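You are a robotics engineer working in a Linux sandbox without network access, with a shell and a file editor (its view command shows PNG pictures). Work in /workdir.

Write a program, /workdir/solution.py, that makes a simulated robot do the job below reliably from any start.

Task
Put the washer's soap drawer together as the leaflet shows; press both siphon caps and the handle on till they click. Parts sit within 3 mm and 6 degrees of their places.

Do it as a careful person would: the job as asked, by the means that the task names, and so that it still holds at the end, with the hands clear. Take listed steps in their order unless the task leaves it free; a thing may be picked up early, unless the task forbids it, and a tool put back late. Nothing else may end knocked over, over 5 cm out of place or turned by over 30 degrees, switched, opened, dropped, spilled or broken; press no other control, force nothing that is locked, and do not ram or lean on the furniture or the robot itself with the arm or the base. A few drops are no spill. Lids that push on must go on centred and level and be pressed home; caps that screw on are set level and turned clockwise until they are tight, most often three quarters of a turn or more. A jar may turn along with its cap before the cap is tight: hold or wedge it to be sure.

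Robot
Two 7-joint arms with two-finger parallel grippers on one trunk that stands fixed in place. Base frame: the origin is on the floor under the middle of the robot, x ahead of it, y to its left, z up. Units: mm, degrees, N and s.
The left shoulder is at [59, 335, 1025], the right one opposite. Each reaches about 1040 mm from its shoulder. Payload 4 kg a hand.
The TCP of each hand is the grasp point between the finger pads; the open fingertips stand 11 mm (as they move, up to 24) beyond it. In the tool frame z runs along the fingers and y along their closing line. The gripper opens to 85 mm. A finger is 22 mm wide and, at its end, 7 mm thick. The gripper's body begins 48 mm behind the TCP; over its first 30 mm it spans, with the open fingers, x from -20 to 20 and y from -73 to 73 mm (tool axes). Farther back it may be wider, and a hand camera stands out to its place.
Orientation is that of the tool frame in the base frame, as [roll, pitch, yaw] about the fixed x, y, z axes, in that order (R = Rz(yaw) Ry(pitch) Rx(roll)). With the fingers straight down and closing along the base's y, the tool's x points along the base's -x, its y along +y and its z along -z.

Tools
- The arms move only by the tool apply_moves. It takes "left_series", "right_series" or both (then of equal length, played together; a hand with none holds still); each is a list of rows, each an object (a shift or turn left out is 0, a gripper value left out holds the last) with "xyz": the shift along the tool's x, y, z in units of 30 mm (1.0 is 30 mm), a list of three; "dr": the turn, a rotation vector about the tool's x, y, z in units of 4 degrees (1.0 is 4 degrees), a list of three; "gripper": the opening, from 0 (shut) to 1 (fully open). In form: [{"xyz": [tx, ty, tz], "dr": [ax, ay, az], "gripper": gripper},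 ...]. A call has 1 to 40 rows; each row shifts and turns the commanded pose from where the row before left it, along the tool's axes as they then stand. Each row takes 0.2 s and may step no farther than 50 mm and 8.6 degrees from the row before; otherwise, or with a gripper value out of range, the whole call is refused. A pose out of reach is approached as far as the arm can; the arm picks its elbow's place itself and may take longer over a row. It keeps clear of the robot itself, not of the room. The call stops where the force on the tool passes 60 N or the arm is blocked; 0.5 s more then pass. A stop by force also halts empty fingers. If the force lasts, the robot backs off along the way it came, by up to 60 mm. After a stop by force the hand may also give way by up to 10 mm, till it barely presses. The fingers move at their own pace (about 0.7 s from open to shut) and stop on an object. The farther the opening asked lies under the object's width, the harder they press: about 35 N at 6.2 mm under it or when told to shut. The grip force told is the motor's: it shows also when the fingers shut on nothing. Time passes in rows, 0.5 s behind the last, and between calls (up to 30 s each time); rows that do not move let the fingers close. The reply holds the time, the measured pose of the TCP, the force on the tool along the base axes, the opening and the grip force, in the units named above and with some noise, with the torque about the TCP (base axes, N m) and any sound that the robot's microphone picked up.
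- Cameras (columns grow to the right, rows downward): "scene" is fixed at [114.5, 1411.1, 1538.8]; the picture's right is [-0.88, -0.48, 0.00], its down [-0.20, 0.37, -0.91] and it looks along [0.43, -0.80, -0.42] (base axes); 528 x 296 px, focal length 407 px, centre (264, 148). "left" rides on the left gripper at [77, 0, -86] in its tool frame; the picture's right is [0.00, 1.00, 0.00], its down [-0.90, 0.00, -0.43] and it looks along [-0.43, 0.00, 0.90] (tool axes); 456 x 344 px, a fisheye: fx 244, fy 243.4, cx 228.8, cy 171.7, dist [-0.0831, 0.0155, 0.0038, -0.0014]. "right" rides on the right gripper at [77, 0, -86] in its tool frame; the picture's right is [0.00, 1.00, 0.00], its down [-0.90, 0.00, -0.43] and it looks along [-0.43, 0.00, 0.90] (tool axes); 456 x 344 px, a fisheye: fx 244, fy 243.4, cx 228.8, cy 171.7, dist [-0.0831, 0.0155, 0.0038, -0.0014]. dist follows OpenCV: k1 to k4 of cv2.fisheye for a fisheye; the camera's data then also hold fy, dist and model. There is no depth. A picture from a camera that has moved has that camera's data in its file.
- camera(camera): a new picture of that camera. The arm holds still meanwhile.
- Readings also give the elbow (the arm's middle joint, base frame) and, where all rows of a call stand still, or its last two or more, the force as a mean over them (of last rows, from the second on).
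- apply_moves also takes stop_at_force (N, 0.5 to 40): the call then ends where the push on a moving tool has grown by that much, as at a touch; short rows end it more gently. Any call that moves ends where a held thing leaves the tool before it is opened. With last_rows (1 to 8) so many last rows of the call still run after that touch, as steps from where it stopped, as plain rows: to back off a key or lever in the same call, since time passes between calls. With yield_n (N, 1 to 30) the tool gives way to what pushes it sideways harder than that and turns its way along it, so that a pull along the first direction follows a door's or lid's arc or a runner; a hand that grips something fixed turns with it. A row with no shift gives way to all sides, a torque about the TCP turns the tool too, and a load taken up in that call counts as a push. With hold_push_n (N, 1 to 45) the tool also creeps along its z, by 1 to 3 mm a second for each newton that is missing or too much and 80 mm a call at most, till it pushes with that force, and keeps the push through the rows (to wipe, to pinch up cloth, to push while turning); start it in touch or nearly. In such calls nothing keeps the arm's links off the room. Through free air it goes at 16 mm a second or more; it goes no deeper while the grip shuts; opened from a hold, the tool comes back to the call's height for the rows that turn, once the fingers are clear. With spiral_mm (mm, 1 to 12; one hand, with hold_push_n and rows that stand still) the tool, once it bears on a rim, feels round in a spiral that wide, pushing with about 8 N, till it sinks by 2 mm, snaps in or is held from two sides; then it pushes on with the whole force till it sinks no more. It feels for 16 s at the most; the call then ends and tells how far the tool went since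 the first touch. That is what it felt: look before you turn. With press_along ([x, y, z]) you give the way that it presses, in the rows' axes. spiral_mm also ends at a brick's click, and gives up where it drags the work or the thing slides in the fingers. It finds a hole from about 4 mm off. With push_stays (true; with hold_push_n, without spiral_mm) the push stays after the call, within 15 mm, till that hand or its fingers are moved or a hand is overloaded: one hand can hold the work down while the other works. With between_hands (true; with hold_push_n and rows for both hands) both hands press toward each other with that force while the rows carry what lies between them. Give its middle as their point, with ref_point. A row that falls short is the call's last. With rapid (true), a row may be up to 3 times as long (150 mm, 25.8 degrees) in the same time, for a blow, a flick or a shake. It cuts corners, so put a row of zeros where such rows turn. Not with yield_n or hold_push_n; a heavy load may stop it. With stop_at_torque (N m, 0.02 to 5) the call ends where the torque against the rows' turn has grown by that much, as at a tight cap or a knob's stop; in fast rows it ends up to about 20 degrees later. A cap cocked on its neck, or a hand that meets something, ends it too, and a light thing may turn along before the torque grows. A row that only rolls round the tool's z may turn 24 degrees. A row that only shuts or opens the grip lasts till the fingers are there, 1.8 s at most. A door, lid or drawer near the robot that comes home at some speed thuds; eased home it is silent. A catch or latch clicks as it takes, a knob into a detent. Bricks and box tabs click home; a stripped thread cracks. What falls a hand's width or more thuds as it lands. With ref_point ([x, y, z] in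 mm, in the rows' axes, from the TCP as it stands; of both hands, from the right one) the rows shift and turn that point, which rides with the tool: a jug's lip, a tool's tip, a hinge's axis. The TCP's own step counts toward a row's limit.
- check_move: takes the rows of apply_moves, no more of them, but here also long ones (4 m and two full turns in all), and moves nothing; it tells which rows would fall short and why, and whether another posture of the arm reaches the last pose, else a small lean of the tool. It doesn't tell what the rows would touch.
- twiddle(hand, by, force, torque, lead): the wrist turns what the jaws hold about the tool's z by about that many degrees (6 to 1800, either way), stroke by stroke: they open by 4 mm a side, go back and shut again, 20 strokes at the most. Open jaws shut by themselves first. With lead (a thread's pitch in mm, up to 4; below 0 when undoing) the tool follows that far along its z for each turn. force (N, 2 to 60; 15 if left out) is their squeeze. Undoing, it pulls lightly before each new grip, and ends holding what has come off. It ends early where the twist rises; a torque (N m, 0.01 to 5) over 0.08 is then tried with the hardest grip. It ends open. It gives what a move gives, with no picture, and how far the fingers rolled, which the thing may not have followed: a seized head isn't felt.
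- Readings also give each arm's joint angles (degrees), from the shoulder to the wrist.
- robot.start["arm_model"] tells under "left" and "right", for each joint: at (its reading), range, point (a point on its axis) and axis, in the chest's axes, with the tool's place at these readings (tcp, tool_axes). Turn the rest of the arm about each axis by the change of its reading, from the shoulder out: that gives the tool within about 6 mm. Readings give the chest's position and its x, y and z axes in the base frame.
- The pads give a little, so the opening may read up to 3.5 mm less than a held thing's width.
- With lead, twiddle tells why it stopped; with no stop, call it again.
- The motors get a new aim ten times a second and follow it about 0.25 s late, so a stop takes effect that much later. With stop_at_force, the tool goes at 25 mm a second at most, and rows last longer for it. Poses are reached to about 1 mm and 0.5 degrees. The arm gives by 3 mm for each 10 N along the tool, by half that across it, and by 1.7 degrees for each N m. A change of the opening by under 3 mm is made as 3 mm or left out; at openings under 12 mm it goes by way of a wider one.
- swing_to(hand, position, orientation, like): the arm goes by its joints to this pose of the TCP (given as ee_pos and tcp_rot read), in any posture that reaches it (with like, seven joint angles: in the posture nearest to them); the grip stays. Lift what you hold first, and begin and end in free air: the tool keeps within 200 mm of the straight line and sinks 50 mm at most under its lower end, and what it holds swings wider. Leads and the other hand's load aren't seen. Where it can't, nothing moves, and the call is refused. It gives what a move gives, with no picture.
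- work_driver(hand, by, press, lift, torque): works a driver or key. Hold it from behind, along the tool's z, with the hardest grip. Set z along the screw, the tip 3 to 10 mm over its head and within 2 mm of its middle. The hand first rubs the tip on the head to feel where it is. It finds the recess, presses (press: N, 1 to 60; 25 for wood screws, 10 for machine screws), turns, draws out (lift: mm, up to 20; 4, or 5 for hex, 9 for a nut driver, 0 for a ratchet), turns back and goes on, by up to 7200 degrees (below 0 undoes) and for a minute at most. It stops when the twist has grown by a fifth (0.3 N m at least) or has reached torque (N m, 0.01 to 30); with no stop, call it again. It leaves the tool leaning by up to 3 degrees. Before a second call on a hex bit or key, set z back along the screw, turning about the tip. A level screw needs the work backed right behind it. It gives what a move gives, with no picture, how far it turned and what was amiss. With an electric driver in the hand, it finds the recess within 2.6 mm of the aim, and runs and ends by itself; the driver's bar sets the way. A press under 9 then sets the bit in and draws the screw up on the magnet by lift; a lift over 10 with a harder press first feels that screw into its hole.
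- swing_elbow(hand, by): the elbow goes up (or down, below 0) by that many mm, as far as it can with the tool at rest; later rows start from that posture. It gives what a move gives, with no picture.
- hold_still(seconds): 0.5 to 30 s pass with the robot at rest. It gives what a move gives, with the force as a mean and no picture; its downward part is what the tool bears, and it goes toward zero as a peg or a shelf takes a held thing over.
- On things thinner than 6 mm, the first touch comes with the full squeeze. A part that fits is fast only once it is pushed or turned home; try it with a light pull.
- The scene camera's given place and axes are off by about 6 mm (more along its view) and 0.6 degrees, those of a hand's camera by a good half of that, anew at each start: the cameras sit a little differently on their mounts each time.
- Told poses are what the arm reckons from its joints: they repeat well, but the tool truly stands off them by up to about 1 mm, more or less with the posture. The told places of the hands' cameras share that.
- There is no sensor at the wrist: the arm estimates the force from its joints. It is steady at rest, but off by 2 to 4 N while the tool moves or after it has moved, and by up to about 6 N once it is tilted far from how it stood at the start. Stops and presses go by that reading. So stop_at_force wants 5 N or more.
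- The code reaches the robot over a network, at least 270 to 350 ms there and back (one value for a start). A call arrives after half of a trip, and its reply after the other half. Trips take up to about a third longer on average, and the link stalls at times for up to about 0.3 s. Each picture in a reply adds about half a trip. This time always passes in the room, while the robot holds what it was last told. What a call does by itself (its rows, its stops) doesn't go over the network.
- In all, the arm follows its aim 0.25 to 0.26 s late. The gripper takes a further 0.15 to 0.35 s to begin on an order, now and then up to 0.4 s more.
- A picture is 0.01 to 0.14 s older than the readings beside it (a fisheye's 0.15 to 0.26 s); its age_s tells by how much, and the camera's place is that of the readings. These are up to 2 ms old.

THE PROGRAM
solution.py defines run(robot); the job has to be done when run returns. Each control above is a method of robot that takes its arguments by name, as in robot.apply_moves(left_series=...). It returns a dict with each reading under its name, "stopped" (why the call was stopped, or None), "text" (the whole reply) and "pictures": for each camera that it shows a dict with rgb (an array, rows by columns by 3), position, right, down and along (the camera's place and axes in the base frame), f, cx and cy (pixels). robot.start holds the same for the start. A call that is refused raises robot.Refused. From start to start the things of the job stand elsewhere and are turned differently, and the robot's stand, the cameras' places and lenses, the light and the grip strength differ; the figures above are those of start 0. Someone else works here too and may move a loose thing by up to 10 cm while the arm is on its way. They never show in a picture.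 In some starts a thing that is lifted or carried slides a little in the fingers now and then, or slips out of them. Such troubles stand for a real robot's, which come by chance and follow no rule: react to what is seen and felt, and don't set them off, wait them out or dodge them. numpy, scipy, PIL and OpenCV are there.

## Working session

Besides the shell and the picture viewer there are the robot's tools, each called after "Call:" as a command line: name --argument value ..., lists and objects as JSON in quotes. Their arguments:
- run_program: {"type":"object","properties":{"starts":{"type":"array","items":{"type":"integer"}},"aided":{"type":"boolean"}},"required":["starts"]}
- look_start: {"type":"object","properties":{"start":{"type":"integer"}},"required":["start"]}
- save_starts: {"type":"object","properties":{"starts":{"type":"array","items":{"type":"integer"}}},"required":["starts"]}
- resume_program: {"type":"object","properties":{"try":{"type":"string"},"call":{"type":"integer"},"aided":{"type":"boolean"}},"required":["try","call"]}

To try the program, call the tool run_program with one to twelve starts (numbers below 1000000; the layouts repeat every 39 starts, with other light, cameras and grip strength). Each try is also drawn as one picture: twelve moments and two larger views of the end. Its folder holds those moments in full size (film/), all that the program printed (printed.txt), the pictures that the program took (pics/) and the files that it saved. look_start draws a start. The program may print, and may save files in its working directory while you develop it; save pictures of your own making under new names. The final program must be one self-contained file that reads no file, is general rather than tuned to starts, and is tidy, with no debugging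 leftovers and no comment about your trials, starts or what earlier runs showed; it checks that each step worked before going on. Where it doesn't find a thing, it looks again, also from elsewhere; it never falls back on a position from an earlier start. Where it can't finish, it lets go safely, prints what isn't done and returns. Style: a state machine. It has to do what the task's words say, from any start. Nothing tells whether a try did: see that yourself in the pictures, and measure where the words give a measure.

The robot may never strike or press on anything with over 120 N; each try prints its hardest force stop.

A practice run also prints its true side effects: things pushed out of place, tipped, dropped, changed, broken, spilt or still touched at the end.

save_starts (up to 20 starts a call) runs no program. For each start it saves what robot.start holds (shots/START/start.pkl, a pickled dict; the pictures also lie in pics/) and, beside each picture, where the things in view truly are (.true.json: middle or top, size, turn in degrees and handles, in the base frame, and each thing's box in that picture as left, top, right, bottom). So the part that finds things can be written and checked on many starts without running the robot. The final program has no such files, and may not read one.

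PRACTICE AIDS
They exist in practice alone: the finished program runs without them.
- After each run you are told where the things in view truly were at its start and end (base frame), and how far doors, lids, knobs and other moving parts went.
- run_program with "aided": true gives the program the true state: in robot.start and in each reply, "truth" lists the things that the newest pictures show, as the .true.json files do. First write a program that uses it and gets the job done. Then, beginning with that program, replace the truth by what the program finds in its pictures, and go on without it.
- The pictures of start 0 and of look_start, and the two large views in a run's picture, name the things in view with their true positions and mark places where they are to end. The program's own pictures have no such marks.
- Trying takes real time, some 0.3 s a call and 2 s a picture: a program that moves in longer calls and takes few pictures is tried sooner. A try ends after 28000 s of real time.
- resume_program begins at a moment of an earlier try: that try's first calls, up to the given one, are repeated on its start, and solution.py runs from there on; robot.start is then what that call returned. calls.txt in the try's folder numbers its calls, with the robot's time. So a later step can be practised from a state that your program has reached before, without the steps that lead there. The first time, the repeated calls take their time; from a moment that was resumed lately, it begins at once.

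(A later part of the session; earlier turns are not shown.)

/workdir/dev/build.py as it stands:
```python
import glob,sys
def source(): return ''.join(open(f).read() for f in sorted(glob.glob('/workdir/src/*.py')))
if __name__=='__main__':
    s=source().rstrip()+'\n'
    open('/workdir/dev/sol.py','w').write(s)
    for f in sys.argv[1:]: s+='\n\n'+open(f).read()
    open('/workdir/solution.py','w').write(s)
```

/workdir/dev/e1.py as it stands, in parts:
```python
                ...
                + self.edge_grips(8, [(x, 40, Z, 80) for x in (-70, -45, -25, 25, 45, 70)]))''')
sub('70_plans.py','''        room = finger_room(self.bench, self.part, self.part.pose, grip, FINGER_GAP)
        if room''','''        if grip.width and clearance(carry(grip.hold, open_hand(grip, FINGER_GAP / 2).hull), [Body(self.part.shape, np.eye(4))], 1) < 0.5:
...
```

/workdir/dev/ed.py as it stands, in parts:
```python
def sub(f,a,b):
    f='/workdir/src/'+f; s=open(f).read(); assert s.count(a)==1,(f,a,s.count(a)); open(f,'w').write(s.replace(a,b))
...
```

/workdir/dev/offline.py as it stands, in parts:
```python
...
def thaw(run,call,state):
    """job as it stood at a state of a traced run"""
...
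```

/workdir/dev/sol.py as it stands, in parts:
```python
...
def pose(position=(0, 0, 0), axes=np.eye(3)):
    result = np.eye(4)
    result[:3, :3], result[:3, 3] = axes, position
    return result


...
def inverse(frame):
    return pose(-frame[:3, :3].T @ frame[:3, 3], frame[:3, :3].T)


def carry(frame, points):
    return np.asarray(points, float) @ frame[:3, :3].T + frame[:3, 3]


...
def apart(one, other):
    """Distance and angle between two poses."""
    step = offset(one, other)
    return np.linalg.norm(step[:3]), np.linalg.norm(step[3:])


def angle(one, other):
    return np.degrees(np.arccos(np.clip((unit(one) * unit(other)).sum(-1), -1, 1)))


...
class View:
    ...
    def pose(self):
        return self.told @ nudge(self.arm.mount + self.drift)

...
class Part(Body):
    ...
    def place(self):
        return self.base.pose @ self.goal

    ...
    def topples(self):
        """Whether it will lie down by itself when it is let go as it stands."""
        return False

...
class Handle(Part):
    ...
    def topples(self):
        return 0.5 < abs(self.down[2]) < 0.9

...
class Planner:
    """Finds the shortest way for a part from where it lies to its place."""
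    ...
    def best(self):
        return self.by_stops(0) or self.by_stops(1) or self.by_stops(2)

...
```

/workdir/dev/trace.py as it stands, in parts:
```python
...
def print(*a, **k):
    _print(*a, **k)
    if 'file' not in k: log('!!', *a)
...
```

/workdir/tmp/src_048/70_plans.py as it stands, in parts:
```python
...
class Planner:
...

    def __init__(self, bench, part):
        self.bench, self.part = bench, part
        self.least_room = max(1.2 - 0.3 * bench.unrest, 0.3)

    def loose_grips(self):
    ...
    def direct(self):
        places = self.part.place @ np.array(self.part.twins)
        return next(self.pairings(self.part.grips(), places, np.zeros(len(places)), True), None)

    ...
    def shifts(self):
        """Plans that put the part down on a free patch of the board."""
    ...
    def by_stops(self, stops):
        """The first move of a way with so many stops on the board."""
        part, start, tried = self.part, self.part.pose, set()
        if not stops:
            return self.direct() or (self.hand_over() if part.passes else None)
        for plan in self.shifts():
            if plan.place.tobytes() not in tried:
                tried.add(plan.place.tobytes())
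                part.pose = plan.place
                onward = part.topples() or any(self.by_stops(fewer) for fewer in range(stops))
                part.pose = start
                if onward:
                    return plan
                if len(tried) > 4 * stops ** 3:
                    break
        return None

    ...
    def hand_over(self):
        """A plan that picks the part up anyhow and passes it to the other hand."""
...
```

```bash
cd /workdir; cat src/60_bench.py
```

```text
# ------------------------------------------------------------------ the work place

GAZES = unit(np.array([(across, up, 1) for across in (0, -0.35, 0.35) for up in (-0.1, -0.4)]) @ EYE[:3, :3].T)
STANCES = np.array([turn(heading(azimuth), tilt) @ turn(Z, yaw) @ turn(Y, 180)
                    for tilt in (0, 12, 24, 36, 46, 56) for azimuth in range(0, 360, 30 if tilt else 360)
                    for yaw in range(0, 360, 15)])
WIDE_BERTH = 21.0
DRAWER_TOP = (*SHELL_STANDS[:2, 3], RIM, 70, 120)
GROUND_SIZE = (TABLE.high - TABLE.low)[:2].astype(int)


@lru_cache(maxsize=60)
def tops(shape, place):
    """The squares of the ground's map that a shape at a place (as bytes) stands over, and its height there."""
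    body, eye = Body(shape, np.frombuffer(place).reshape(4, 4)), 1e6 * Z
    flat = np.clip(carry(body.pose, shape.hull)[:, :2], 0, GROUND_SIZE - 1).astype(int)
    window = tuple(slice(low, high + 1) for low, high in zip(flat.min(0), flat.max(0)))
    rays = unit(np.moveaxis(np.mgrid[window + (slice(1),)], 0, -1) - eye)[:, :, 0]
    return window, eye[2] + body.entry(eye, rays.reshape(-1, 3)).reshape(rays.shape[:2]) * rays[..., 2]


class Ground:
    """The height of all that stands on the table, for each square millimetre: what a loose part rests on."""

    def __init__(self, board, bodies):
        self.frame = board @ pose(TABLE.low * (1, 1, 0))
        heights = np.full(GROUND_SIZE, TABLE.high[2], np.float32)
        for body in bodies:
            window, top = tops(body.shape, (inverse(self.frame) @ body.pose).tobytes())
            heights[window] = np.maximum(heights[window], top)
        self.lean, self.fat = cv2.erode(heights, np.ones((4, 4))), cv2.dilate(heights, np.ones((7, 7)))

    def level(self, points):
        """Its greatest height, in the base frame, under these points."""
        squares = np.clip(np.round(carry(inverse(self.frame), points)[..., :2]).astype(int), 0, GROUND_SIZE - 1)
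        return self.fat[squares[..., 0], squares[..., 1]].max() + self.frame[2, 3]

    def lifts(self, shape, poses):
        """How far each pose of a shape would have to rise to rest on it, at the least and at the most."""
        local, points = inverse(self.frame) @ poses, np.vstack([shape.creases[0][::3], shape.skin[0][::17]])
        points = points @ local[:, :3, :3].transpose(0, 2, 1) + local[:, None, :3, 3]
        x, y = np.clip(np.round(points[..., :2]).astype(int), 0, GROUND_SIZE - 1).transpose(2, 0, 1)
        return [(heights[x, y] - points[..., 2]).max(1) for heights in (self.lean, self.fat)]

    def misfit(self, shape, poses):
        """How far each pose is sunk into it (above 0) or floats over it (below 0)."""
        return np.clip(0, *self.lifts(shape, poses))

    def settle(self, shape, poses):
        poses = np.array(poses)
        poses[:, 2, 3] += self.lifts(shape, poses)[0]
        return poses


def cheapest_first(choices, surcharge, most):
    """Yields choices, given as (cost, ...), by their whole cost.  The surcharge, which is None for
    a choice that will not do, is slow to work out; that is done for the likeliest few only."""
    priced = []
    for index in np.argsort([choice[0] for choice in choices]):
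        cost, *choice = choices[index]
        while priced and priced[0][0] <= cost:
            yield choices[heapq.heappop(priced)[1]][1:]
        extra = surcharge(*choice)
        if extra is not None:
            heapq.heappush(priced, (cost + extra, index))
            most -= 1
        if most == 0:
            break
    yield from (choices[index][1:] for _, index in sorted(priced))


class Bench:
    """What is known of the work place, and how the hands get about in it."""

    def __init__(self, robot):
        self.robot, self.readings = robot, dict(robot.start)
        self.arms = [Arm(robot, name, self.readings) for name in ("left", "right")]
        self.board, self.table, self.racks = Body(BOARD, None), Body(TABLE, None), Body(RACKS, None, "black")
        self.shell, self.leaflet = Body(SHELL, None, "grey"), Body(LEAFLET, None, "any")
        self.surrounds, self.parts = Body(SURROUNDS, None), kit(self.shell)
        self.unrest, self.random = 0, np.random.default_rng(0)

    def lay_out(self, board):
        self.board.pose = self.table.pose = self.racks.pose = self.surrounds.pose = board

    def on_board(self, x, y, z=0.0):
        return carry(self.board.pose, (x, y, z))

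    def inland(self, points):
        """How far points are from the edges of the table; below 0 they are beyond them."""
        local = carry(inverse(self.table.pose), points)[..., :2]
        return np.minimum(local - TABLE.low[:2], TABLE.high[:2] - local).min(-1)

    def things(self, *but):
        """Everything whose place is known, but for these."""
        bodies = [self.board, self.table, self.racks, self.shell, self.leaflet] + self.parts
        return [body for body in bodies if body.pose is not None and body not in but]

    def loose(self, *but):
        return [part for part in self.parts if not part.fitted and part.pose is not None and part not in but]

    def obstacles(self, *but):
        return self.things(*but) + [self.surrounds]

    def other(self, arm):
        return self.arms[arm is self.arms[0]]

    def view(self, reply, arm):
        return View(reply["pictures"][arm.name], arm, arm.tool, [arm.hand] + self.other(arm).limbs)

    def look(self, arm):
        self.readings.update(self.robot.camera(camera=arm.name))
        return self.view(self.readings, arm)

    def room(self, arm, tool, bodies, enough=WIDE_BERTH):
        """How far the hand, with what it holds or the space between its fingers, would be from these bodies."""
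        held = carry(inverse(arm.hold), arm.load.shape.hull) if arm.load else JAWS.hull
        return clearance(carry(tool, np.vstack([arm.hand.shape.hull[::3], held[::2]])), bodies, enough)

    def crowded(self, arm, tool, margin=0.0):
        """Whether an arm would come too near the other one at a tool pose."""
        other = self.other(arm)
        return (cdist(arm.bones(tool), other.bones(other.aim)).min() < 135 + margin
                or self.room(arm, tool, other.limbs, 31 + margin) < 30 + margin)

    def clear_above(self, arm, tool):
        """The lowest pose over a tool pose that gives everything a wide berth, and the room that it has."""
        poses = [shift(z=height) @ tool for height in range(0, 121, 15)]
        rooms = [self.room(arm, raised, self.obstacles(arm.load)) for raised in poses]
        return poses[np.argmax(rooms)], max(rooms)

    def detours(self, arm, start, end, chances):
        """The corners of ways between two poses: straight, over the top, and some that are drawn by lot.
        For a hand that holds a part, those that stay over the board come first."""
        ways = [[]]
        for rise, share, aside in itertools.product((0, 30, 65, 110, 170), (0, 0.6), (0 * X, -0.8 * X, 1.5 * arm.side * Y)):
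            level = max(start[2, 3], end[2, 3]) + rise
            if (rise or not aside.any()) and (chances or not share):
                ways.append([pose(aside * rise + (level - tool[2, 3]) * Z) @ righted(tool, share) for tool in (start, end)])
        for _ in range(chances):
            ways.append([pose(self.random.normal((-30, 50 * arm.side, 50), 50))
                         @ righted(tool @ shift(z=-self.random.uniform(0, 70)), self.random.random()) for tool in (start, end)])

        def overhang(corners):
            places = np.abs(carry(inverse(self.board.pose), [tool[:3, 3] for tool in corners + [start, end]]))[:, :2]
            return np.max(places - BOARD.high[:2] + 25, initial=0)

        return sorted(ways, key=overhang) if arm.load else ways

    def routes(self, arm, goal, alone, chances):
        """Clear ways from where the tool is to a pose in free air."""
        (start, first_room), (end, last_room) = self.clear_above(arm, arm.aim), self.clear_above(arm, goal)
        bodies, needed = self.obstacles(arm.load), min(first_room, last_room) - 3
        least_slack = min(arm.slack([start, end]).min(), 0) - 5
        for corners in self.detours(arm, start, end, chances):
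            poses = arm.sweep([start] + corners + [end])
            if arm.slack(poses).min() > least_slack and all(
                    self.room(arm, tool, bodies) > needed and (alone or not self.crowded(arm, tool, -15))
                    for tool in poses[::2] + poses[1::2]):
                yield blend(arm.aim, start, 15) + [start] + poses + [end] + blend(end, goal, 15)

    def go(self, arm, goal, chances=0, first=True):
        """Takes the tool to a pose in free air, if it can; if it goes first, a free hand makes way for it."""
        self.unwind(arm)
        other = self.other(arm)
        first = first and not other.load
        for poses in itertools.islice(self.routes(arm, goal, first, chances), 2 + chances // 10):
            if first and any(self.crowded(arm, tool, 40) for tool in poses[::-1]):
                self.park(other)
            if arm.can_follow(poses):
                arm.move(poses)
                return True
        return False

    def travel(self, arm, goal):
        if not self.go(arm, goal, 60):
            self.swing_away(arm)
            if not self.go(arm, goal, 60):
                raise Trouble(f"there is no clear way for the {arm.name} hand")

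    def parking_places(self, arm):
        """Where a hand may wait, the best place first; with a part in it, that is over the board."""
        spots = [self.on_board(0, 190 * arm.side, 230)] if arm.load else []
        spots.append((420, 550 * arm.side, self.board.pose[2, 3] + 280))
        return [shift(z=rise) @ pose(spot) @ turn(Z, 150 * arm.side) @ turn(Y, 180) for spot in spots for rise in (0, 90, 180)]

    def park(self, arm):
        place = self.parking_places(arm)[0]
        if apart(arm.aim, place)[0] > 20 and not self.go(arm, place, 60, False) and not self.swing_away(arm):
            raise Trouble(f"the {arm.name} hand cannot make way")

    def swing_away(self, arm):
        """Goes up high, and from there by the joints to a parking place; tells whether there was a way."""
        if arm.load and not self.other(arm).load:
            self.park(self.other(arm))
        places = self.parking_places(arm)
        arm.follow([shift(z=max(places[0][2, 3] - 20 - arm.aim[2, 3], 0)) @ arm.aim], step=20)
        return any(arm.swing(place) for place in places)

    def unwind(self, arm):
        """Brings an arm that has strayed from its usual posture back to it."""
        if arm.flipped:
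            self.swing_away(arm)
        arm.raise_elbow()

    def let_go(self, arm, gap, way_back):
        """Opens the fingers a little, draws them off what they stand round, and opens them wide above it."""
        arm.load, arm.way_back = None, way_back
        if way_back is not None:
            arm.open_round(arm.opening, gap)
            arm.move([way_back], step=12)
            arm.way_back = None
        if arm.opening < FULL_OPENING - 3:
            arm.follow([shift(z=max(self.board.pose[2, 3] + 125 - arm.aim[2, 3], 0)) @ arm.aim])
            arm.set_fingers(FULL_OPENING)

    def blocker(self, part):
        """A loose part that lies where this one has to go, or None."""
        way = np.vstack([carry(part.place @ step, part.shape.hull) for step in [np.eye(4)] + part.entry_path()])
        return next((other for other in self.loose(part) if clearance(way, [other], 5.0) < 4), None)

    def vantages(self, arms, points, wishes, leeway, distance, subject):
        """Arms and tool poses that show the points from near one of the wished-for sides, the best first."""
        busy = [body for arm in self.arms if arm.load for body in arm.limbs]
        crowd = cKDTree(np.vstack([carry(body.pose, body.shape.hull[::5]) for body in busy + [self.shell]]))
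        choices = []
        for arm, (rank, gaze), extra in itertools.product(arms, enumerate(GAZES), (0, 35, 70, 110)):
            toward = -STANCES[:, :3, :3] @ gaze
            off_wish = np.degrees(np.arccos(np.clip((toward @ unit(np.array(wishes)).T).max(1), -1, 1)))
            tools, toward, off_wish = (values[off_wish < leeway] for values in (STANCES, toward, off_wish))
            tools[:, :3, 3] = points.mean(0) + toward * (distance + extra) - tools[:, :3, :3] @ EYE[:3, 3]
            slack, twist = arm.slack(tools), arm.posture(tools).twist
            costs = (off_wish + 5 * min(rank, 2) + 0.25 * extra + 15 * (1 + tools[:, 2, 2]) + 0.5 * np.maximum(15 - slack, 0)
                     + 0.03 * arm.trespass(tools) + 0.03 * np.abs(twist - arm.posture(arm.aim).twist)
                     + 0.01 * np.linalg.norm(tools[:, :3, 3] - arm.aim[:3, 3], axis=1))
            hands = arm.hand.shape.hull[::60] @ tools[:, :3, :3].transpose(0, 2, 1) + tools[:, None, :3, 3]
            usable = ((slack > 2) & (hands[..., 2].min(1) > self.board.pose[2, 3] + 25)
                      & np.isinf(crowd.query(hands, distance_upper_bound=32)[0]).all(1))
            choices += [(cost, arm, tool) for cost, tool in zip(costs[usable], tools[usable])]

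        def hidden(arm, tool):
            if self.room(arm, tool, self.obstacles()) < WIDE_BERTH or busy and self.crowded(arm, tool):
                return None
            blinds = self.things(subject) + busy + [Body(arm.hand.shape, tool)]
            return 90 * (1 - in_sight(carry(tool, EYE[:3, 3]), points, blinds).mean())

        return cheapest_first(choices, hidden, 150)

    def look_at(self, points, wishes, distance, arms=None, subject=None):
        """A picture of the points; after setbacks it is taken from another side."""
        free = arms or [arm for arm in self.arms if not arm.load]
        wishes = carry(turn(Z, min(self.unrest, 3) * self.random.uniform(-15, 15)), wishes)
        for leeway in (35, 110):
            for arm, tool in itertools.islice(self.vantages(free, points, wishes, leeway, distance, subject), 12):
                if self.go(arm, tool):
                    return self.look(arm)
        raise Trouble("there is no place to look from")

    def patch(self, x, y, z, half_x, half_y, count=5):
        """Points spread over a level patch above the board."""
        steps = np.linspace(-1, 1, count)
        return carry(self.board.pose, [(x + i * half_x, y + j * half_y, z) for i in steps for j in steps])

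    def tour(self):
        """Pictures of the whole table."""
        return [self.look_at(self.patch(*patch), [wish], distance, [arm]) for arm in self.arms[::-1]
                for patch, wish, distance in (((10, arm.side * 270, 0, 120, 80), heading(-90 * arm.side, 85), 310),
                                              ((10, arm.side * 330, 0, 120, 50), heading(90 * arm.side, 62), 290),
                                              ((0, arm.side * 20, RIM, 110, 110), Z, 240),
                                              (DRAWER_TOP, heading(90 * arm.side, 52), 230),
                                              (DRAWER_TOP, heading(180, 55), 210))]

    # ---- measuring things

    def find_kit(self, views):
        """Sets the cameras' places and colours, and the places of the board and the shell."""
        pads = Body(OPEN_PADS, np.eye(4))
        pad_views = [view_of_pads([view for view in views if view.arm is arm]) for arm in self.arms]
        for view in pad_views:
            find_mount(view, pads)
        fit_edges([silhouette(view, "wood") for view in views], {self.board: play(15, (0.01, 0.01, 3))},
                  [], [self.shell], reaches=(24, 18, 12, 8, 6, 4))
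        self.shell.pose = self.board.pose @ SHELL_STANDS
        fit_edges(views + pad_views, {self.shell: play(3, (0.01, 0.01, 1))}, [pads],
                  reaches=(6, 5, 4, 3, 2, 2, 1.5, 1.5), mounts=True)
        if support(views, self.shell, [])[0] < 0.62:
            raise Trouble("the drawer's shell is not plain to see")
        self.lay_out(self.shell.pose @ inverse(SHELL_STANDS))
        for view in views:
            view.casts.clear()
        floor = self.patch(*SHELL_STANDS[:2, 3], FLOOR + 0.5, 55, 100, 12)
        for arm in self.arms:
            tones = np.vstack([sample(view.rgb, view.project(floor)[None])[0][view.sees(floor, [self.shell])]
                               for view in views if view.arm is arm])
            tint = tones[np.argsort(tones.sum(1))[:len(tones) // 3]].mean(0)
            arm.white = tint / tint.mean() * np.median(tones)

    def find_leaflet(self, views):
        """The leaflet stands somewhere along the back of the board, and about square to it."""
        def shown(sheet):
            return support(views, sheet, [self.shell])[0]

        def likeliest(places):
            return heapq.nlargest(4, [Body(SHEET_WITH_FRAME, place) for place in places], key=shown)

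        sheets = likeliest(self.board.pose @ shift(x, y) @ LEAFLET_STANDS for x in (0, 5) for y in range(-140, 120, 4))
        sheets = likeliest(turn(Z, yaw, sheet.pose[:3, 3]) @ shift(x, y) @ sheet.pose for sheet in sheets[:2]
                           for x, y, yaw in itertools.product((-8, -4, 0, 4), (-9, -4, 0, 4, 9), (-2, 0, 2)))
        for sheet in sheets:
            fit_edges(views, {sheet: play((4, 4, 0.01), (0.01, 0.01, 1.5))}, [], [self.shell], reaches=(4, 3, 3, 2, 1.5, 1.5))
        self.leaflet.pose = max(sheets, key=shown).pose

    def ground(self, *but):
        return Ground(self.board.pose, self.things(self.table, *but))

    def put_shell(self, place, was, *but):
        """Gives the shell a new place; the parts that are in it go along."""
        for part in self.parts:
            if (part.fitted or part.clicked) and part.pose is not None and part not in but:
                part.pose = place @ inverse(was) @ part.pose
        self.shell.pose = place

    def fit_shell(self, views, start, slack=play((1, 1.5, 0.5), (0.05, 0.05, 0.3)), free=()):
        """Measures the shell, with the free bodies, from a start; tells how well the pictures bear it out."""
        free = {self.shell: slack, **dict(free)}
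        self.put_shell(start, self.shell.pose, *free)
        fit_edges(views, free, [], self.things(*free), reaches=(5, 4, 3, 2, 1.5, 1.5))
        self.put_shell(self.shell.pose, start, *free)
        return support(views, self.shell, self.things(self.shell))[0]

    @property
    def shell_shift(self):
        """How the shell stands off its place in the fixture, which is open toward the front."""
        return offset(self.board.pose @ SHELL_STANDS, self.shell.pose)

    def follow_shell(self, views):
        """Measures the shell again; it may have slid in its fixture, or together with the board."""
        before = self.shell.pose
        found = [(self.fit_shell(views, before), self.shell.pose)]
        for enough, steps in ((0.85, (0,)), (0.6, (-5, 5))):
            if best_of(found)[0] < enough:
                found += [(self.fit_shell(views, before @ shift(x, y), play((3, 3, 0.3), (0.05, 0.05, 1))) - 0.06, self.shell.pose)
                          for x, y in itertools.product(steps, (0, -6, 6, -12, 12, 20))]
        self.fit_shell(views, best_of(found)[1])
        if apart(before, self.shell.pose)[0] > 3:
            x, y, _, _, _, yaw = self.shell_shift
            boards = [self.board.pose @ SHELL_STANDS @ nudge((x, along, 0, 0, 0, yaw)) @ inverse(SHELL_STANDS)
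                      for along in (min(y, 0), y)]
            self.board.pose = self.racks.pose = max(
                boards, key=lambda board: support(views, Body(RACKS, board), self.things(self.racks, self.board))[0])

    def borne_out(self, part, views):
        """How well the edges in the pictures bear out a part's pose (1 at best)."""
        share, count = support(views, part, self.things(part))
        return share * min(count / 40, 1)

    def gauge(self, part, views, slack):
        """Measures a part and what it goes on in the same pictures; tells how well they bear the part out."""
        free = {part: slack} if part.base is self.shell else {part: slack, part.base: play(0.7, 0.5)}
        self.fit_shell(views, self.shell.pose, free=free)
        return self.borne_out(part, views)

    def shows_in_place(self, part, views):
        """Whether the pictures show a part in its place; it can be no deeper than that, whatever is measured."""
        self.follow_shell(views)
        part.pose = part.place
        share = self.gauge(part, views, play(2, 3))
        part.pose = pose(np.clip(-offset(part.place, part.pose)[2], 0, 4) * part.place[:3, 2]) @ part.pose
        return share > 0.5 and part.in_place()

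    def gauge_load(self, arm, views):
        """Measures how a part sits in the fingers, in which it may have slid and swung."""
        part, others, found = arm.load, self.things(arm.load), []
        slack = play((3, 0.7, 3), (1.5, 5, 1.5), arm.tool[:3, :3])
        for x, z, swing in sorted(itertools.product((0, -5, 5), (0, 5, -5, 10), (0, -8, 8, -16, 16)), key=np.linalg.norm):
            part.pose = arm.tool @ nudge((x, 0, z, 0, swing, 0)) @ inverse(arm.hold)
            fit_edges(views, {part: slack}, [], others, reaches=(5, 4, 3, 2, 1.5, 1.5))
            slid = apart(part.pose, arm.tool @ inverse(arm.hold))[1]
            found.append((self.borne_out(part, views) - 0.006 * slid, part.pose))
            if found[-1][0] > 0.72:
                break
        part.pose = best_of(found)[1]
        if self.gauge(part, views, slack) < 0.5:
            raise Trouble(f"the {part.name} is not plain to see in the fingers")
        arm.hold = inverse(part.pose) @ arm.tool


class Search:
    """Looks for one part in some pictures."""

    def __init__(self, bench, part, views):
        self.bench, self.part, self.ground = bench, part, bench.ground(part)
        self.evidence = [view.evidence(part.colour, bench.table, bench.things(part)) for view in views]

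    def watching(self, point):
        """The evidence of the pictures that were taken near a point and face it."""
        return [seen for seen in self.evidence if np.linalg.norm(seen.view.eye - point) < 450
                and seen.view.sees(point[None], [])[0]]

    def patches(self):
        """The middles of the biggest patches of the part's colour on which the pictures agree."""
        grid = np.moveaxis(np.mgrid[TABLE.low[0]:TABLE.high[0]:4, TABLE.low[1]:TABLE.high[1]:4, :1], 0, -1)[:, :, 0]
        spots, size, plans = [carry(self.bench.board.pose, grid + height * Z) for height in (2, 14, 35, 60)], self.part.shape.size, []
        for level, points in enumerate(spots):
            votes = np.array([vote(seen, points) for seen in self.evidence])
            pro, contra = np.maximum(votes, 0).sum(0), np.maximum(-votes, 0).sum(0)
            plans.append(cv2.GaussianBlur(np.maximum(pro - 0.7 * contra, 0.15 * pro), (0, 0), size / 20) * (1 - level / 10))
        plans, spots = np.array(plans), np.array(spots)
        for _ in range(4):
            spot = spots[np.unravel_index(plans.argmax(), plans.shape)]
            if plans.max() > 0.03:
                yield spot
            plans[np.linalg.norm((spots - spot)[..., :2], axis=-1) < size / 2] = 0

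    def merit(self, evidence, poses):
        """How well poses cover the part's colour, and rest low on what is under them."""
        shape = self.part.shape
        right, wrong = coverage(evidence, shape, poses)
        height = (poses @ np.r_[shape.middle, 1])[:, 2] - self.bench.board.pose[2, 3]
        return right - wrong - 0.002 * height - 0.02 * np.minimum(np.abs(self.ground.misfit(shape, poses)), 15)

    def resting(self, spot, merit):
        """The best poses near a spot in which the part lies flat."""
        shape, settle = self.part.shape, partial(self.ground.settle, self.part.shape)
        steps = [(*heading(azimuth) * shape.size / 6 * far, 0, 0, yaw) for yaw in range(0, 360, 15)
                 for far, azimuth in [(0, 0)] + [(1, azimuth) for azimuth in range(0, 360, 60)]]
        for rest in self.part.rests:
            poses = settle(pose(spot) @ nudge(steps) @ rest @ pose(-shape.middle))
            first = poses[merit(poses).argmax()]
            for best in (first, turn(Z, 180, carry(first, shape.middle)) @ first):
                for spreads in ((shape.size / 9, shape.size / 9, 0, 0, 0, 14), (2, 2, 0, 5, 5, 3)):
                    best = climb(merit, best, spreads, shape.middle, settle=settle)
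                yield best

    def leaning(self, spot, merit):
        """The best poses near a spot in which the part lies anyhow."""
        shape, random = self.part.shape, np.random.default_rng(2)
        steps = np.hstack([random.normal(size=(2000, 3)) * shape.size / 12,
                           Rotation.random(2000, random_state=2).as_rotvec(degrees=True)])
        poses = self.ground.settle(shape, pose(spot) @ nudge(steps) @ pose(-shape.middle))
        spreads = np.repeat([shape.size / 12, 14], 3)
        poses = np.array([climb(merit, start, spreads, shape.middle, 5) for start in poses[np.argsort(-merit(poses))[:8]]])
        best = poses[merit(poses).argmax()]
        for axis, degrees in [(X, 0), (X, 180), (Y, 90), (Y, 180), (Y, 270), (Z, 180)]:
            yield climb(merit, best @ turn(axis, degrees, shape.middle), spreads / 2, shape.middle, 9)

    def guesses(self, way):
        """The six likeliest rough poses of the part, of which a patch gives three at the most."""
        found = []
        for spot in [spot for spot in self.patches() if len(self.watching(spot)) > 1]:
            merit = partial(self.merit, self.watching(spot))
            found += heapq.nlargest(3, ((merit(place[None])[0], place) for place in way(spot, merit)), key=lambda guess: guess[0])
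        return [place for value, place in heapq.nlargest(6, found, key=lambda guess: guess[0]) if value > 0.03]

    def refine(self, start):
        """Fits the part from a rough pose, and tells how well the pictures bear that out (1 at best).
        A tilt of a few degrees is only believed if the part does not fit without it."""
        part = self.part
        part.pose = start
        evidence = self.watching(part.middle)
        if not evidence or self.bench.inland(part.middle) < 0:
            return 0.0
        views, others = [seen.view for seen in evidence], self.bench.things(part)
        fit_edges(views, {part: play(3, 5)}, [], others, reaches=(5, 4, 3, 2))
        found = [self.at_rest(evidence, part.levelled())]
        if 0.2 < found[0][0] < 0.7:
            part.pose = start
            fit_edges(views, {part: play(3, 5)}, [], others, reaches=(7, 6, 5, 4, 3, 2))
            found.append(self.at_rest(evidence, part.pose))
        merit, part.pose = best_of(found)
        return merit

    def at_rest(self, evidence, start):
        """The merit and the pose of the part when it is set on what is under it and fitted closely."""
        part, views = self.part, [seen.view for seen in evidence]
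        misfit = self.ground.misfit(part.shape, start[None])[0]
        part.pose = shift(z=misfit * (abs(misfit) < 6)) @ start
        fit_edges(views, {part: play((2, 2, 0.25), (1, 1, 3))}, [], self.bench.things(part), reaches=(3, 2, 1.5, 1.5))
        right, wrong = (share[0] for share in coverage(evidence, part.shape, part.pose[None]))
        agreement = np.clip((right - wrong + 0.01) / (right + wrong + 0.04) / 0.5, 0, 1)
        return self.bench.borne_out(part, views) * agreement * (1 if abs(misfit) < 6 else 0.75), part.pose

    def explained(self, start):
        """How many more edge points than by chance the part accounts for, and its pose, when it is fitted from a start."""
        self.refine(start)
        share, count = support([seen.view for seen in self.watching(self.part.middle)], self.part, self.bench.things(self.part))
        return count * (share - 0.3), self.part.pose

    def bears_out(self):
        """Whether nothing in the pictures speaks against the part's being where it is thought to be."""
        part, views = self.part, [seen.view for seen in self.evidence]
        twin = Body(part.shape, part.pose)
        others = self.bench.things(part)
        fit_edges(views, {twin: play(1.5, 1.5)}, [], others, reaches=(4, 3, 2))
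        share, count = support(views, twin, others)
        right, wrong = coverage(self.evidence, part.shape, twin.pose[None])
        return (share > 0.4 or count < 25) and wrong[0] < right[0] + 0.05

    def confirm(self):
        """Whether the part lies about as it was thought to; it is then measured."""
        before = self.part.pose
        if self.refine(before) > 0.62 and apart(before, self.part.pose)[0] < 12:
            return True
        self.part.pose = before
        return False

    def spot(self):
        """Looks for the part; its pose is None if it is not in the pictures.  Where it was and where
        it came are tried first, and less proof will do there."""
        part, found = self.part, [(0.0, None)]
        for start in (part.pose, None if part.rack is None else self.bench.board.pose @ part.rack):
            if start is not None and best_of(found)[0] < 0.7:
                found.append((self.refine(start), part.pose))
        expected = best_of(found)
        for way in (self.resting, self.leaning):
            if best_of(found)[0] < 0.7:
                found += [(self.refine(start), part.pose) for start in self.guesses(way)]
        merit, place = best_of(found)
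        part.pose = place if merit > 0.48 else expected[1] if expected[0] > 0.33 else None
        if part.pose is not None and part.pose is not expected[1] and part.lookalikes:
            part.pose = best_of([self.explained(place @ flip) for flip in (np.eye(4), *part.lookalikes)])[1]
        return part.pose is not None
```

```bash
cd /workdir/dev; export OMP_NUM_THREADS=1 OPENBLAS_NUM_THREADS=1; cat > t_ahead.py <<'E'
from offline import *
def show(b,p,pl):
    if not pl: return None
    t=p.pose@pl.grip.hold; u=pl.place@pl.grip.hold
    return pl.arm.name,'final' if pl.final else 'shift',round(pl.grip.width),round(angle(t[:3,2],-Z)),round(angle(u[:3,2],-Z)),carry(inverse(b.board.pose),carry(pl.place,p.shape.middle)).round().tolist(),pl.place[:3,2].round(2).tolist()
if __name__=='__main__':
  for call in map(int,sys.argv[2:]):
    job=thaw(sys.argv[1],call,'choose_grip'); b,p=job.bench,job.part
    t=time.time(); pl=Planner(b,p).best()
    print(call,carry(inverse(b.board.pose),p.middle).round(1),p.pose[:3,2].round(2),show(b,p,pl),round(time.time()-t,1))
E
python3 t_ahead.py 054_start76 48 76 138 163 186 210 232 255
```

```text
48 [-52.6 -23.   10.9] [ 0.51 -0.86 -0.  ] ('left', 'shift', 42, 0, 0, [-58.0, -150.0, 11.0], [0.5, -0.87, 0.0]) 41.5
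76 [ -61.7 -152.    10.9] [ 0.52 -0.86  0.01] ('right', 'shift', 22, 29, 60, [-58.0, -250.0, 19.0], [0.0, 0.0, 1.0]) 3.0
138 [  61.7 -322.6   11. ] [ 0.99  0.16 -0.01] ('right', 'shift', 38, 10, 10, [83.0, -250.0, 11.0], [-1.0, 0.0, 0.0]) 7.9
163 [  83.6 -246.2   11. ] [-1.   -0.    0.01] ('right', 'shift', 38, 1, 0, [83.0, -250.0, 11.0], [-1.0, 0.0, 0.0]) 8.0
186 [  83.2 -250.3   10.9] [-1.    0.    0.01] ('right', 'shift', 38, 1, 0, [83.0, -250.0, 11.0], [-1.0, 0.0, 0.0]) 8.0
210 [  83.9 -249.6   11. ] [-1.    0.    0.01] ('right', 'shift', 38, 1, 0, [83.0, -250.0, 11.0], [-1.0, 0.0, 0.0]) 8.4
232 [  83.8 -250.    10.9] [-1.   -0.    0.01] ('right', 'shift', 38, 1, 0, [83.0, -250.0, 11.0], [-1.0, 0.0, 0.0]) 10.4
255 [  83.1 -251.    10.9] [-1.    0.01  0.01] ('left', 'shift', 22, 38, 52, [-58.0, -250.0, 19.0], [0.0, 0.0, 1.0]) 4.1
```

```bash
cd /workdir/dev; export OMP_NUM_THREADS=1 OPENBLAS_NUM_THREADS=1; python3 - <<'E'
import sys; sys.path.insert(0,'/workdir/dev')
from ed import *
sub('70_plans.py','''    def __init__(self, bench, part):
        self.bench, self.part = bench, part
        self.least_room = max(1.2 - 0.3 * bench.unrest, 0.3)
''','''    def __init__(self, bench, part, spare_room=0.0):
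        self.bench, self.part = bench, part
        self.least_room = max(1.2 - 0.3 * bench.unrest, 0.3) + spare_room
''')
sub('70_plans.py','''        """The first move of a way with so many stops on the board."""
        part, start, tried = self.part, self.part.pose, set()
        if not stops:
            return self.direct() or (self.hand_over() if part.passes else None)
        for plan in self.shifts():
            if plan.place.tobytes() not in tried:
                tried.add(plan.place.tobytes())
                part.pose = plan.place
                onward = part.topples() or any(self.by_stops(fewer) for fewer in range(stops))
''','''        """The first move of a way with so many stops on the board.  The later moves need room
        to spare, since the part will not lie exactly where it is put."""
        part, start, tried = self.part, self.part.pose, set()
        if not stops:
            return self.direct() or (self.hand_over() if part.passes else None)
        ahead = Planner(self.bench, part, 1.2)
        for plan in self.shifts():
            if plan.place.tobytes() not in tried and max(apart(start, plan.place)) > 10:
                tried.add(plan.place.tobytes())
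                part.pose = plan.place
                onward = part.topples() or any(ahead.by_stops(fewer) for fewer in range(stops))
''')
E
python3 t_ahead.py 054_start76 48 76 138 163 255; cat t_map.py
```

```text
48 [-52.6 -23.   10.9] [ 0.51 -0.86 -0.  ] ('left', 'shift', 42, 0, 0, [-58.0, -150.0, 11.0], [-0.0, -1.0, 0.0]) 62.5
76 [ -61.7 -152.    10.9] [ 0.52 -0.86  0.01] ('right', 'shift', 22, 29, 60, [-58.0, -250.0, 19.0], [0.0, 0.0, 1.0]) 1.6
138 [  61.7 -322.6   11. ] [ 0.99  0.16 -0.01] ('right', 'shift', 38, 10, 10, [-58.0, -250.0, 11.0], [-1.0, 0.0, 0.0]) 6.1
163 [  83.6 -246.2   11. ] [-1.   -0.    0.01] ('right', 'shift', 38, 1, 0, [-58.0, -250.0, 11.0], [-1.0, 0.0, 0.0]) 14.7
255 [  83.1 -251.    10.9] [-1.    0.01  0.01] ('left', 'shift', 22, 38, 52, [-58.0, -250.0, 19.0], [0.0, 0.0, 1.0]) 1.8
from t_syn import *
from multiprocessing import Pool
def scene(i):
    R=np.random.default_rng(i); s=int(R.integers(39)); b=bench_for(s); p=b.parts[0]; others=b.things(p,b.board,b.table)
    while True:
        x,y=R.uniform(-140,215),R.uniform(-372,372)
        z=11 if abs(x)<140 and abs(y)<340 else 1
        P=pose(b.on_board(x,y,z))@turn(Z,R.uniform(0,360))@turn(X,-90)@pose(-p.shape.middle)
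        hit=lambda P: clearance(carry(P,p.shape.hull),others+[b.board]*(z==1),2)<0.15
        if hit(P) or (abs(x-55)<70 and abs(y+20)<120) or (x>160 and abs(y)<210): continue
        if i%2:
            w=unit(np.cross(Z,P[:3,2]))
            for k in range(70):
                if hit(pose(w)@P): break
                P=pose(w)@P
            else: continue
            q=carry(inverse(b.board.pose)@P,p.shape.middle)
            if b.inland(carry(P,p.shape.middle))<5 or (z==11 and (abs(q[0])>140 or abs(q[1])>340)): continue
        p.pose=P; return s,b,p
def has(b,p,G,least):
    P=Planner(b,p); E=np.min([ease(a,p.pose@np.array([g.hold for g in G])) for a in b.arms],0)+[g.cost for g in G]
    return any(P.room_here(G[k])[0]>least for k in np.argsort(E) if np.isfinite(E[k]))
def one(i):
    s,b,p=scene(i); G=Planner(b,p).loose_grips(); old=[g for g in G if g.width in (22,38)]
    o=has(b,p,old,1.2); n=o or has(b,p,G,1.2); n2=n or has(b,p,G,0.3); sh=n2 or Planner(b,p).shove() is not None
    return i,s,int(b.board.pose[0,3]),carry(inverse(b.board.pose),p.middle)[:2].round().astype(int).tolist(),round(np.degrees(np.arctan2(*p.pose[1::-1,2]))%180),o,n,n2,sh
if __name__=='__main__':
    with Pool(2) as P: A=P.map(one,range(int(sys.argv[1])),4)
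    for k in (0,1): print('rolled' if k else 'free',np.mean([a[-4:] for a in A[k::2]],0).round(3))
    for a in A:
        if not a[-2]: print(*a[:5],'shove' if a[-1] else 'STUCK')
```

```bash
cd /workdir/dev; export OMP_NUM_THREADS=1 OPENBLAS_NUM_THREADS=1; python3 - <<'E'
import sys; sys.path.insert(0,'/workdir/dev')
from ed import *
sub('70_plans.py','max(1.2 - 0.3 * bench.unrest, 0.3) + spare_room','max(1.2 + spare_room - 0.3 * bench.unrest, 0.3)')
E
python3 build.py trace.py
```

```text
(no output)
```

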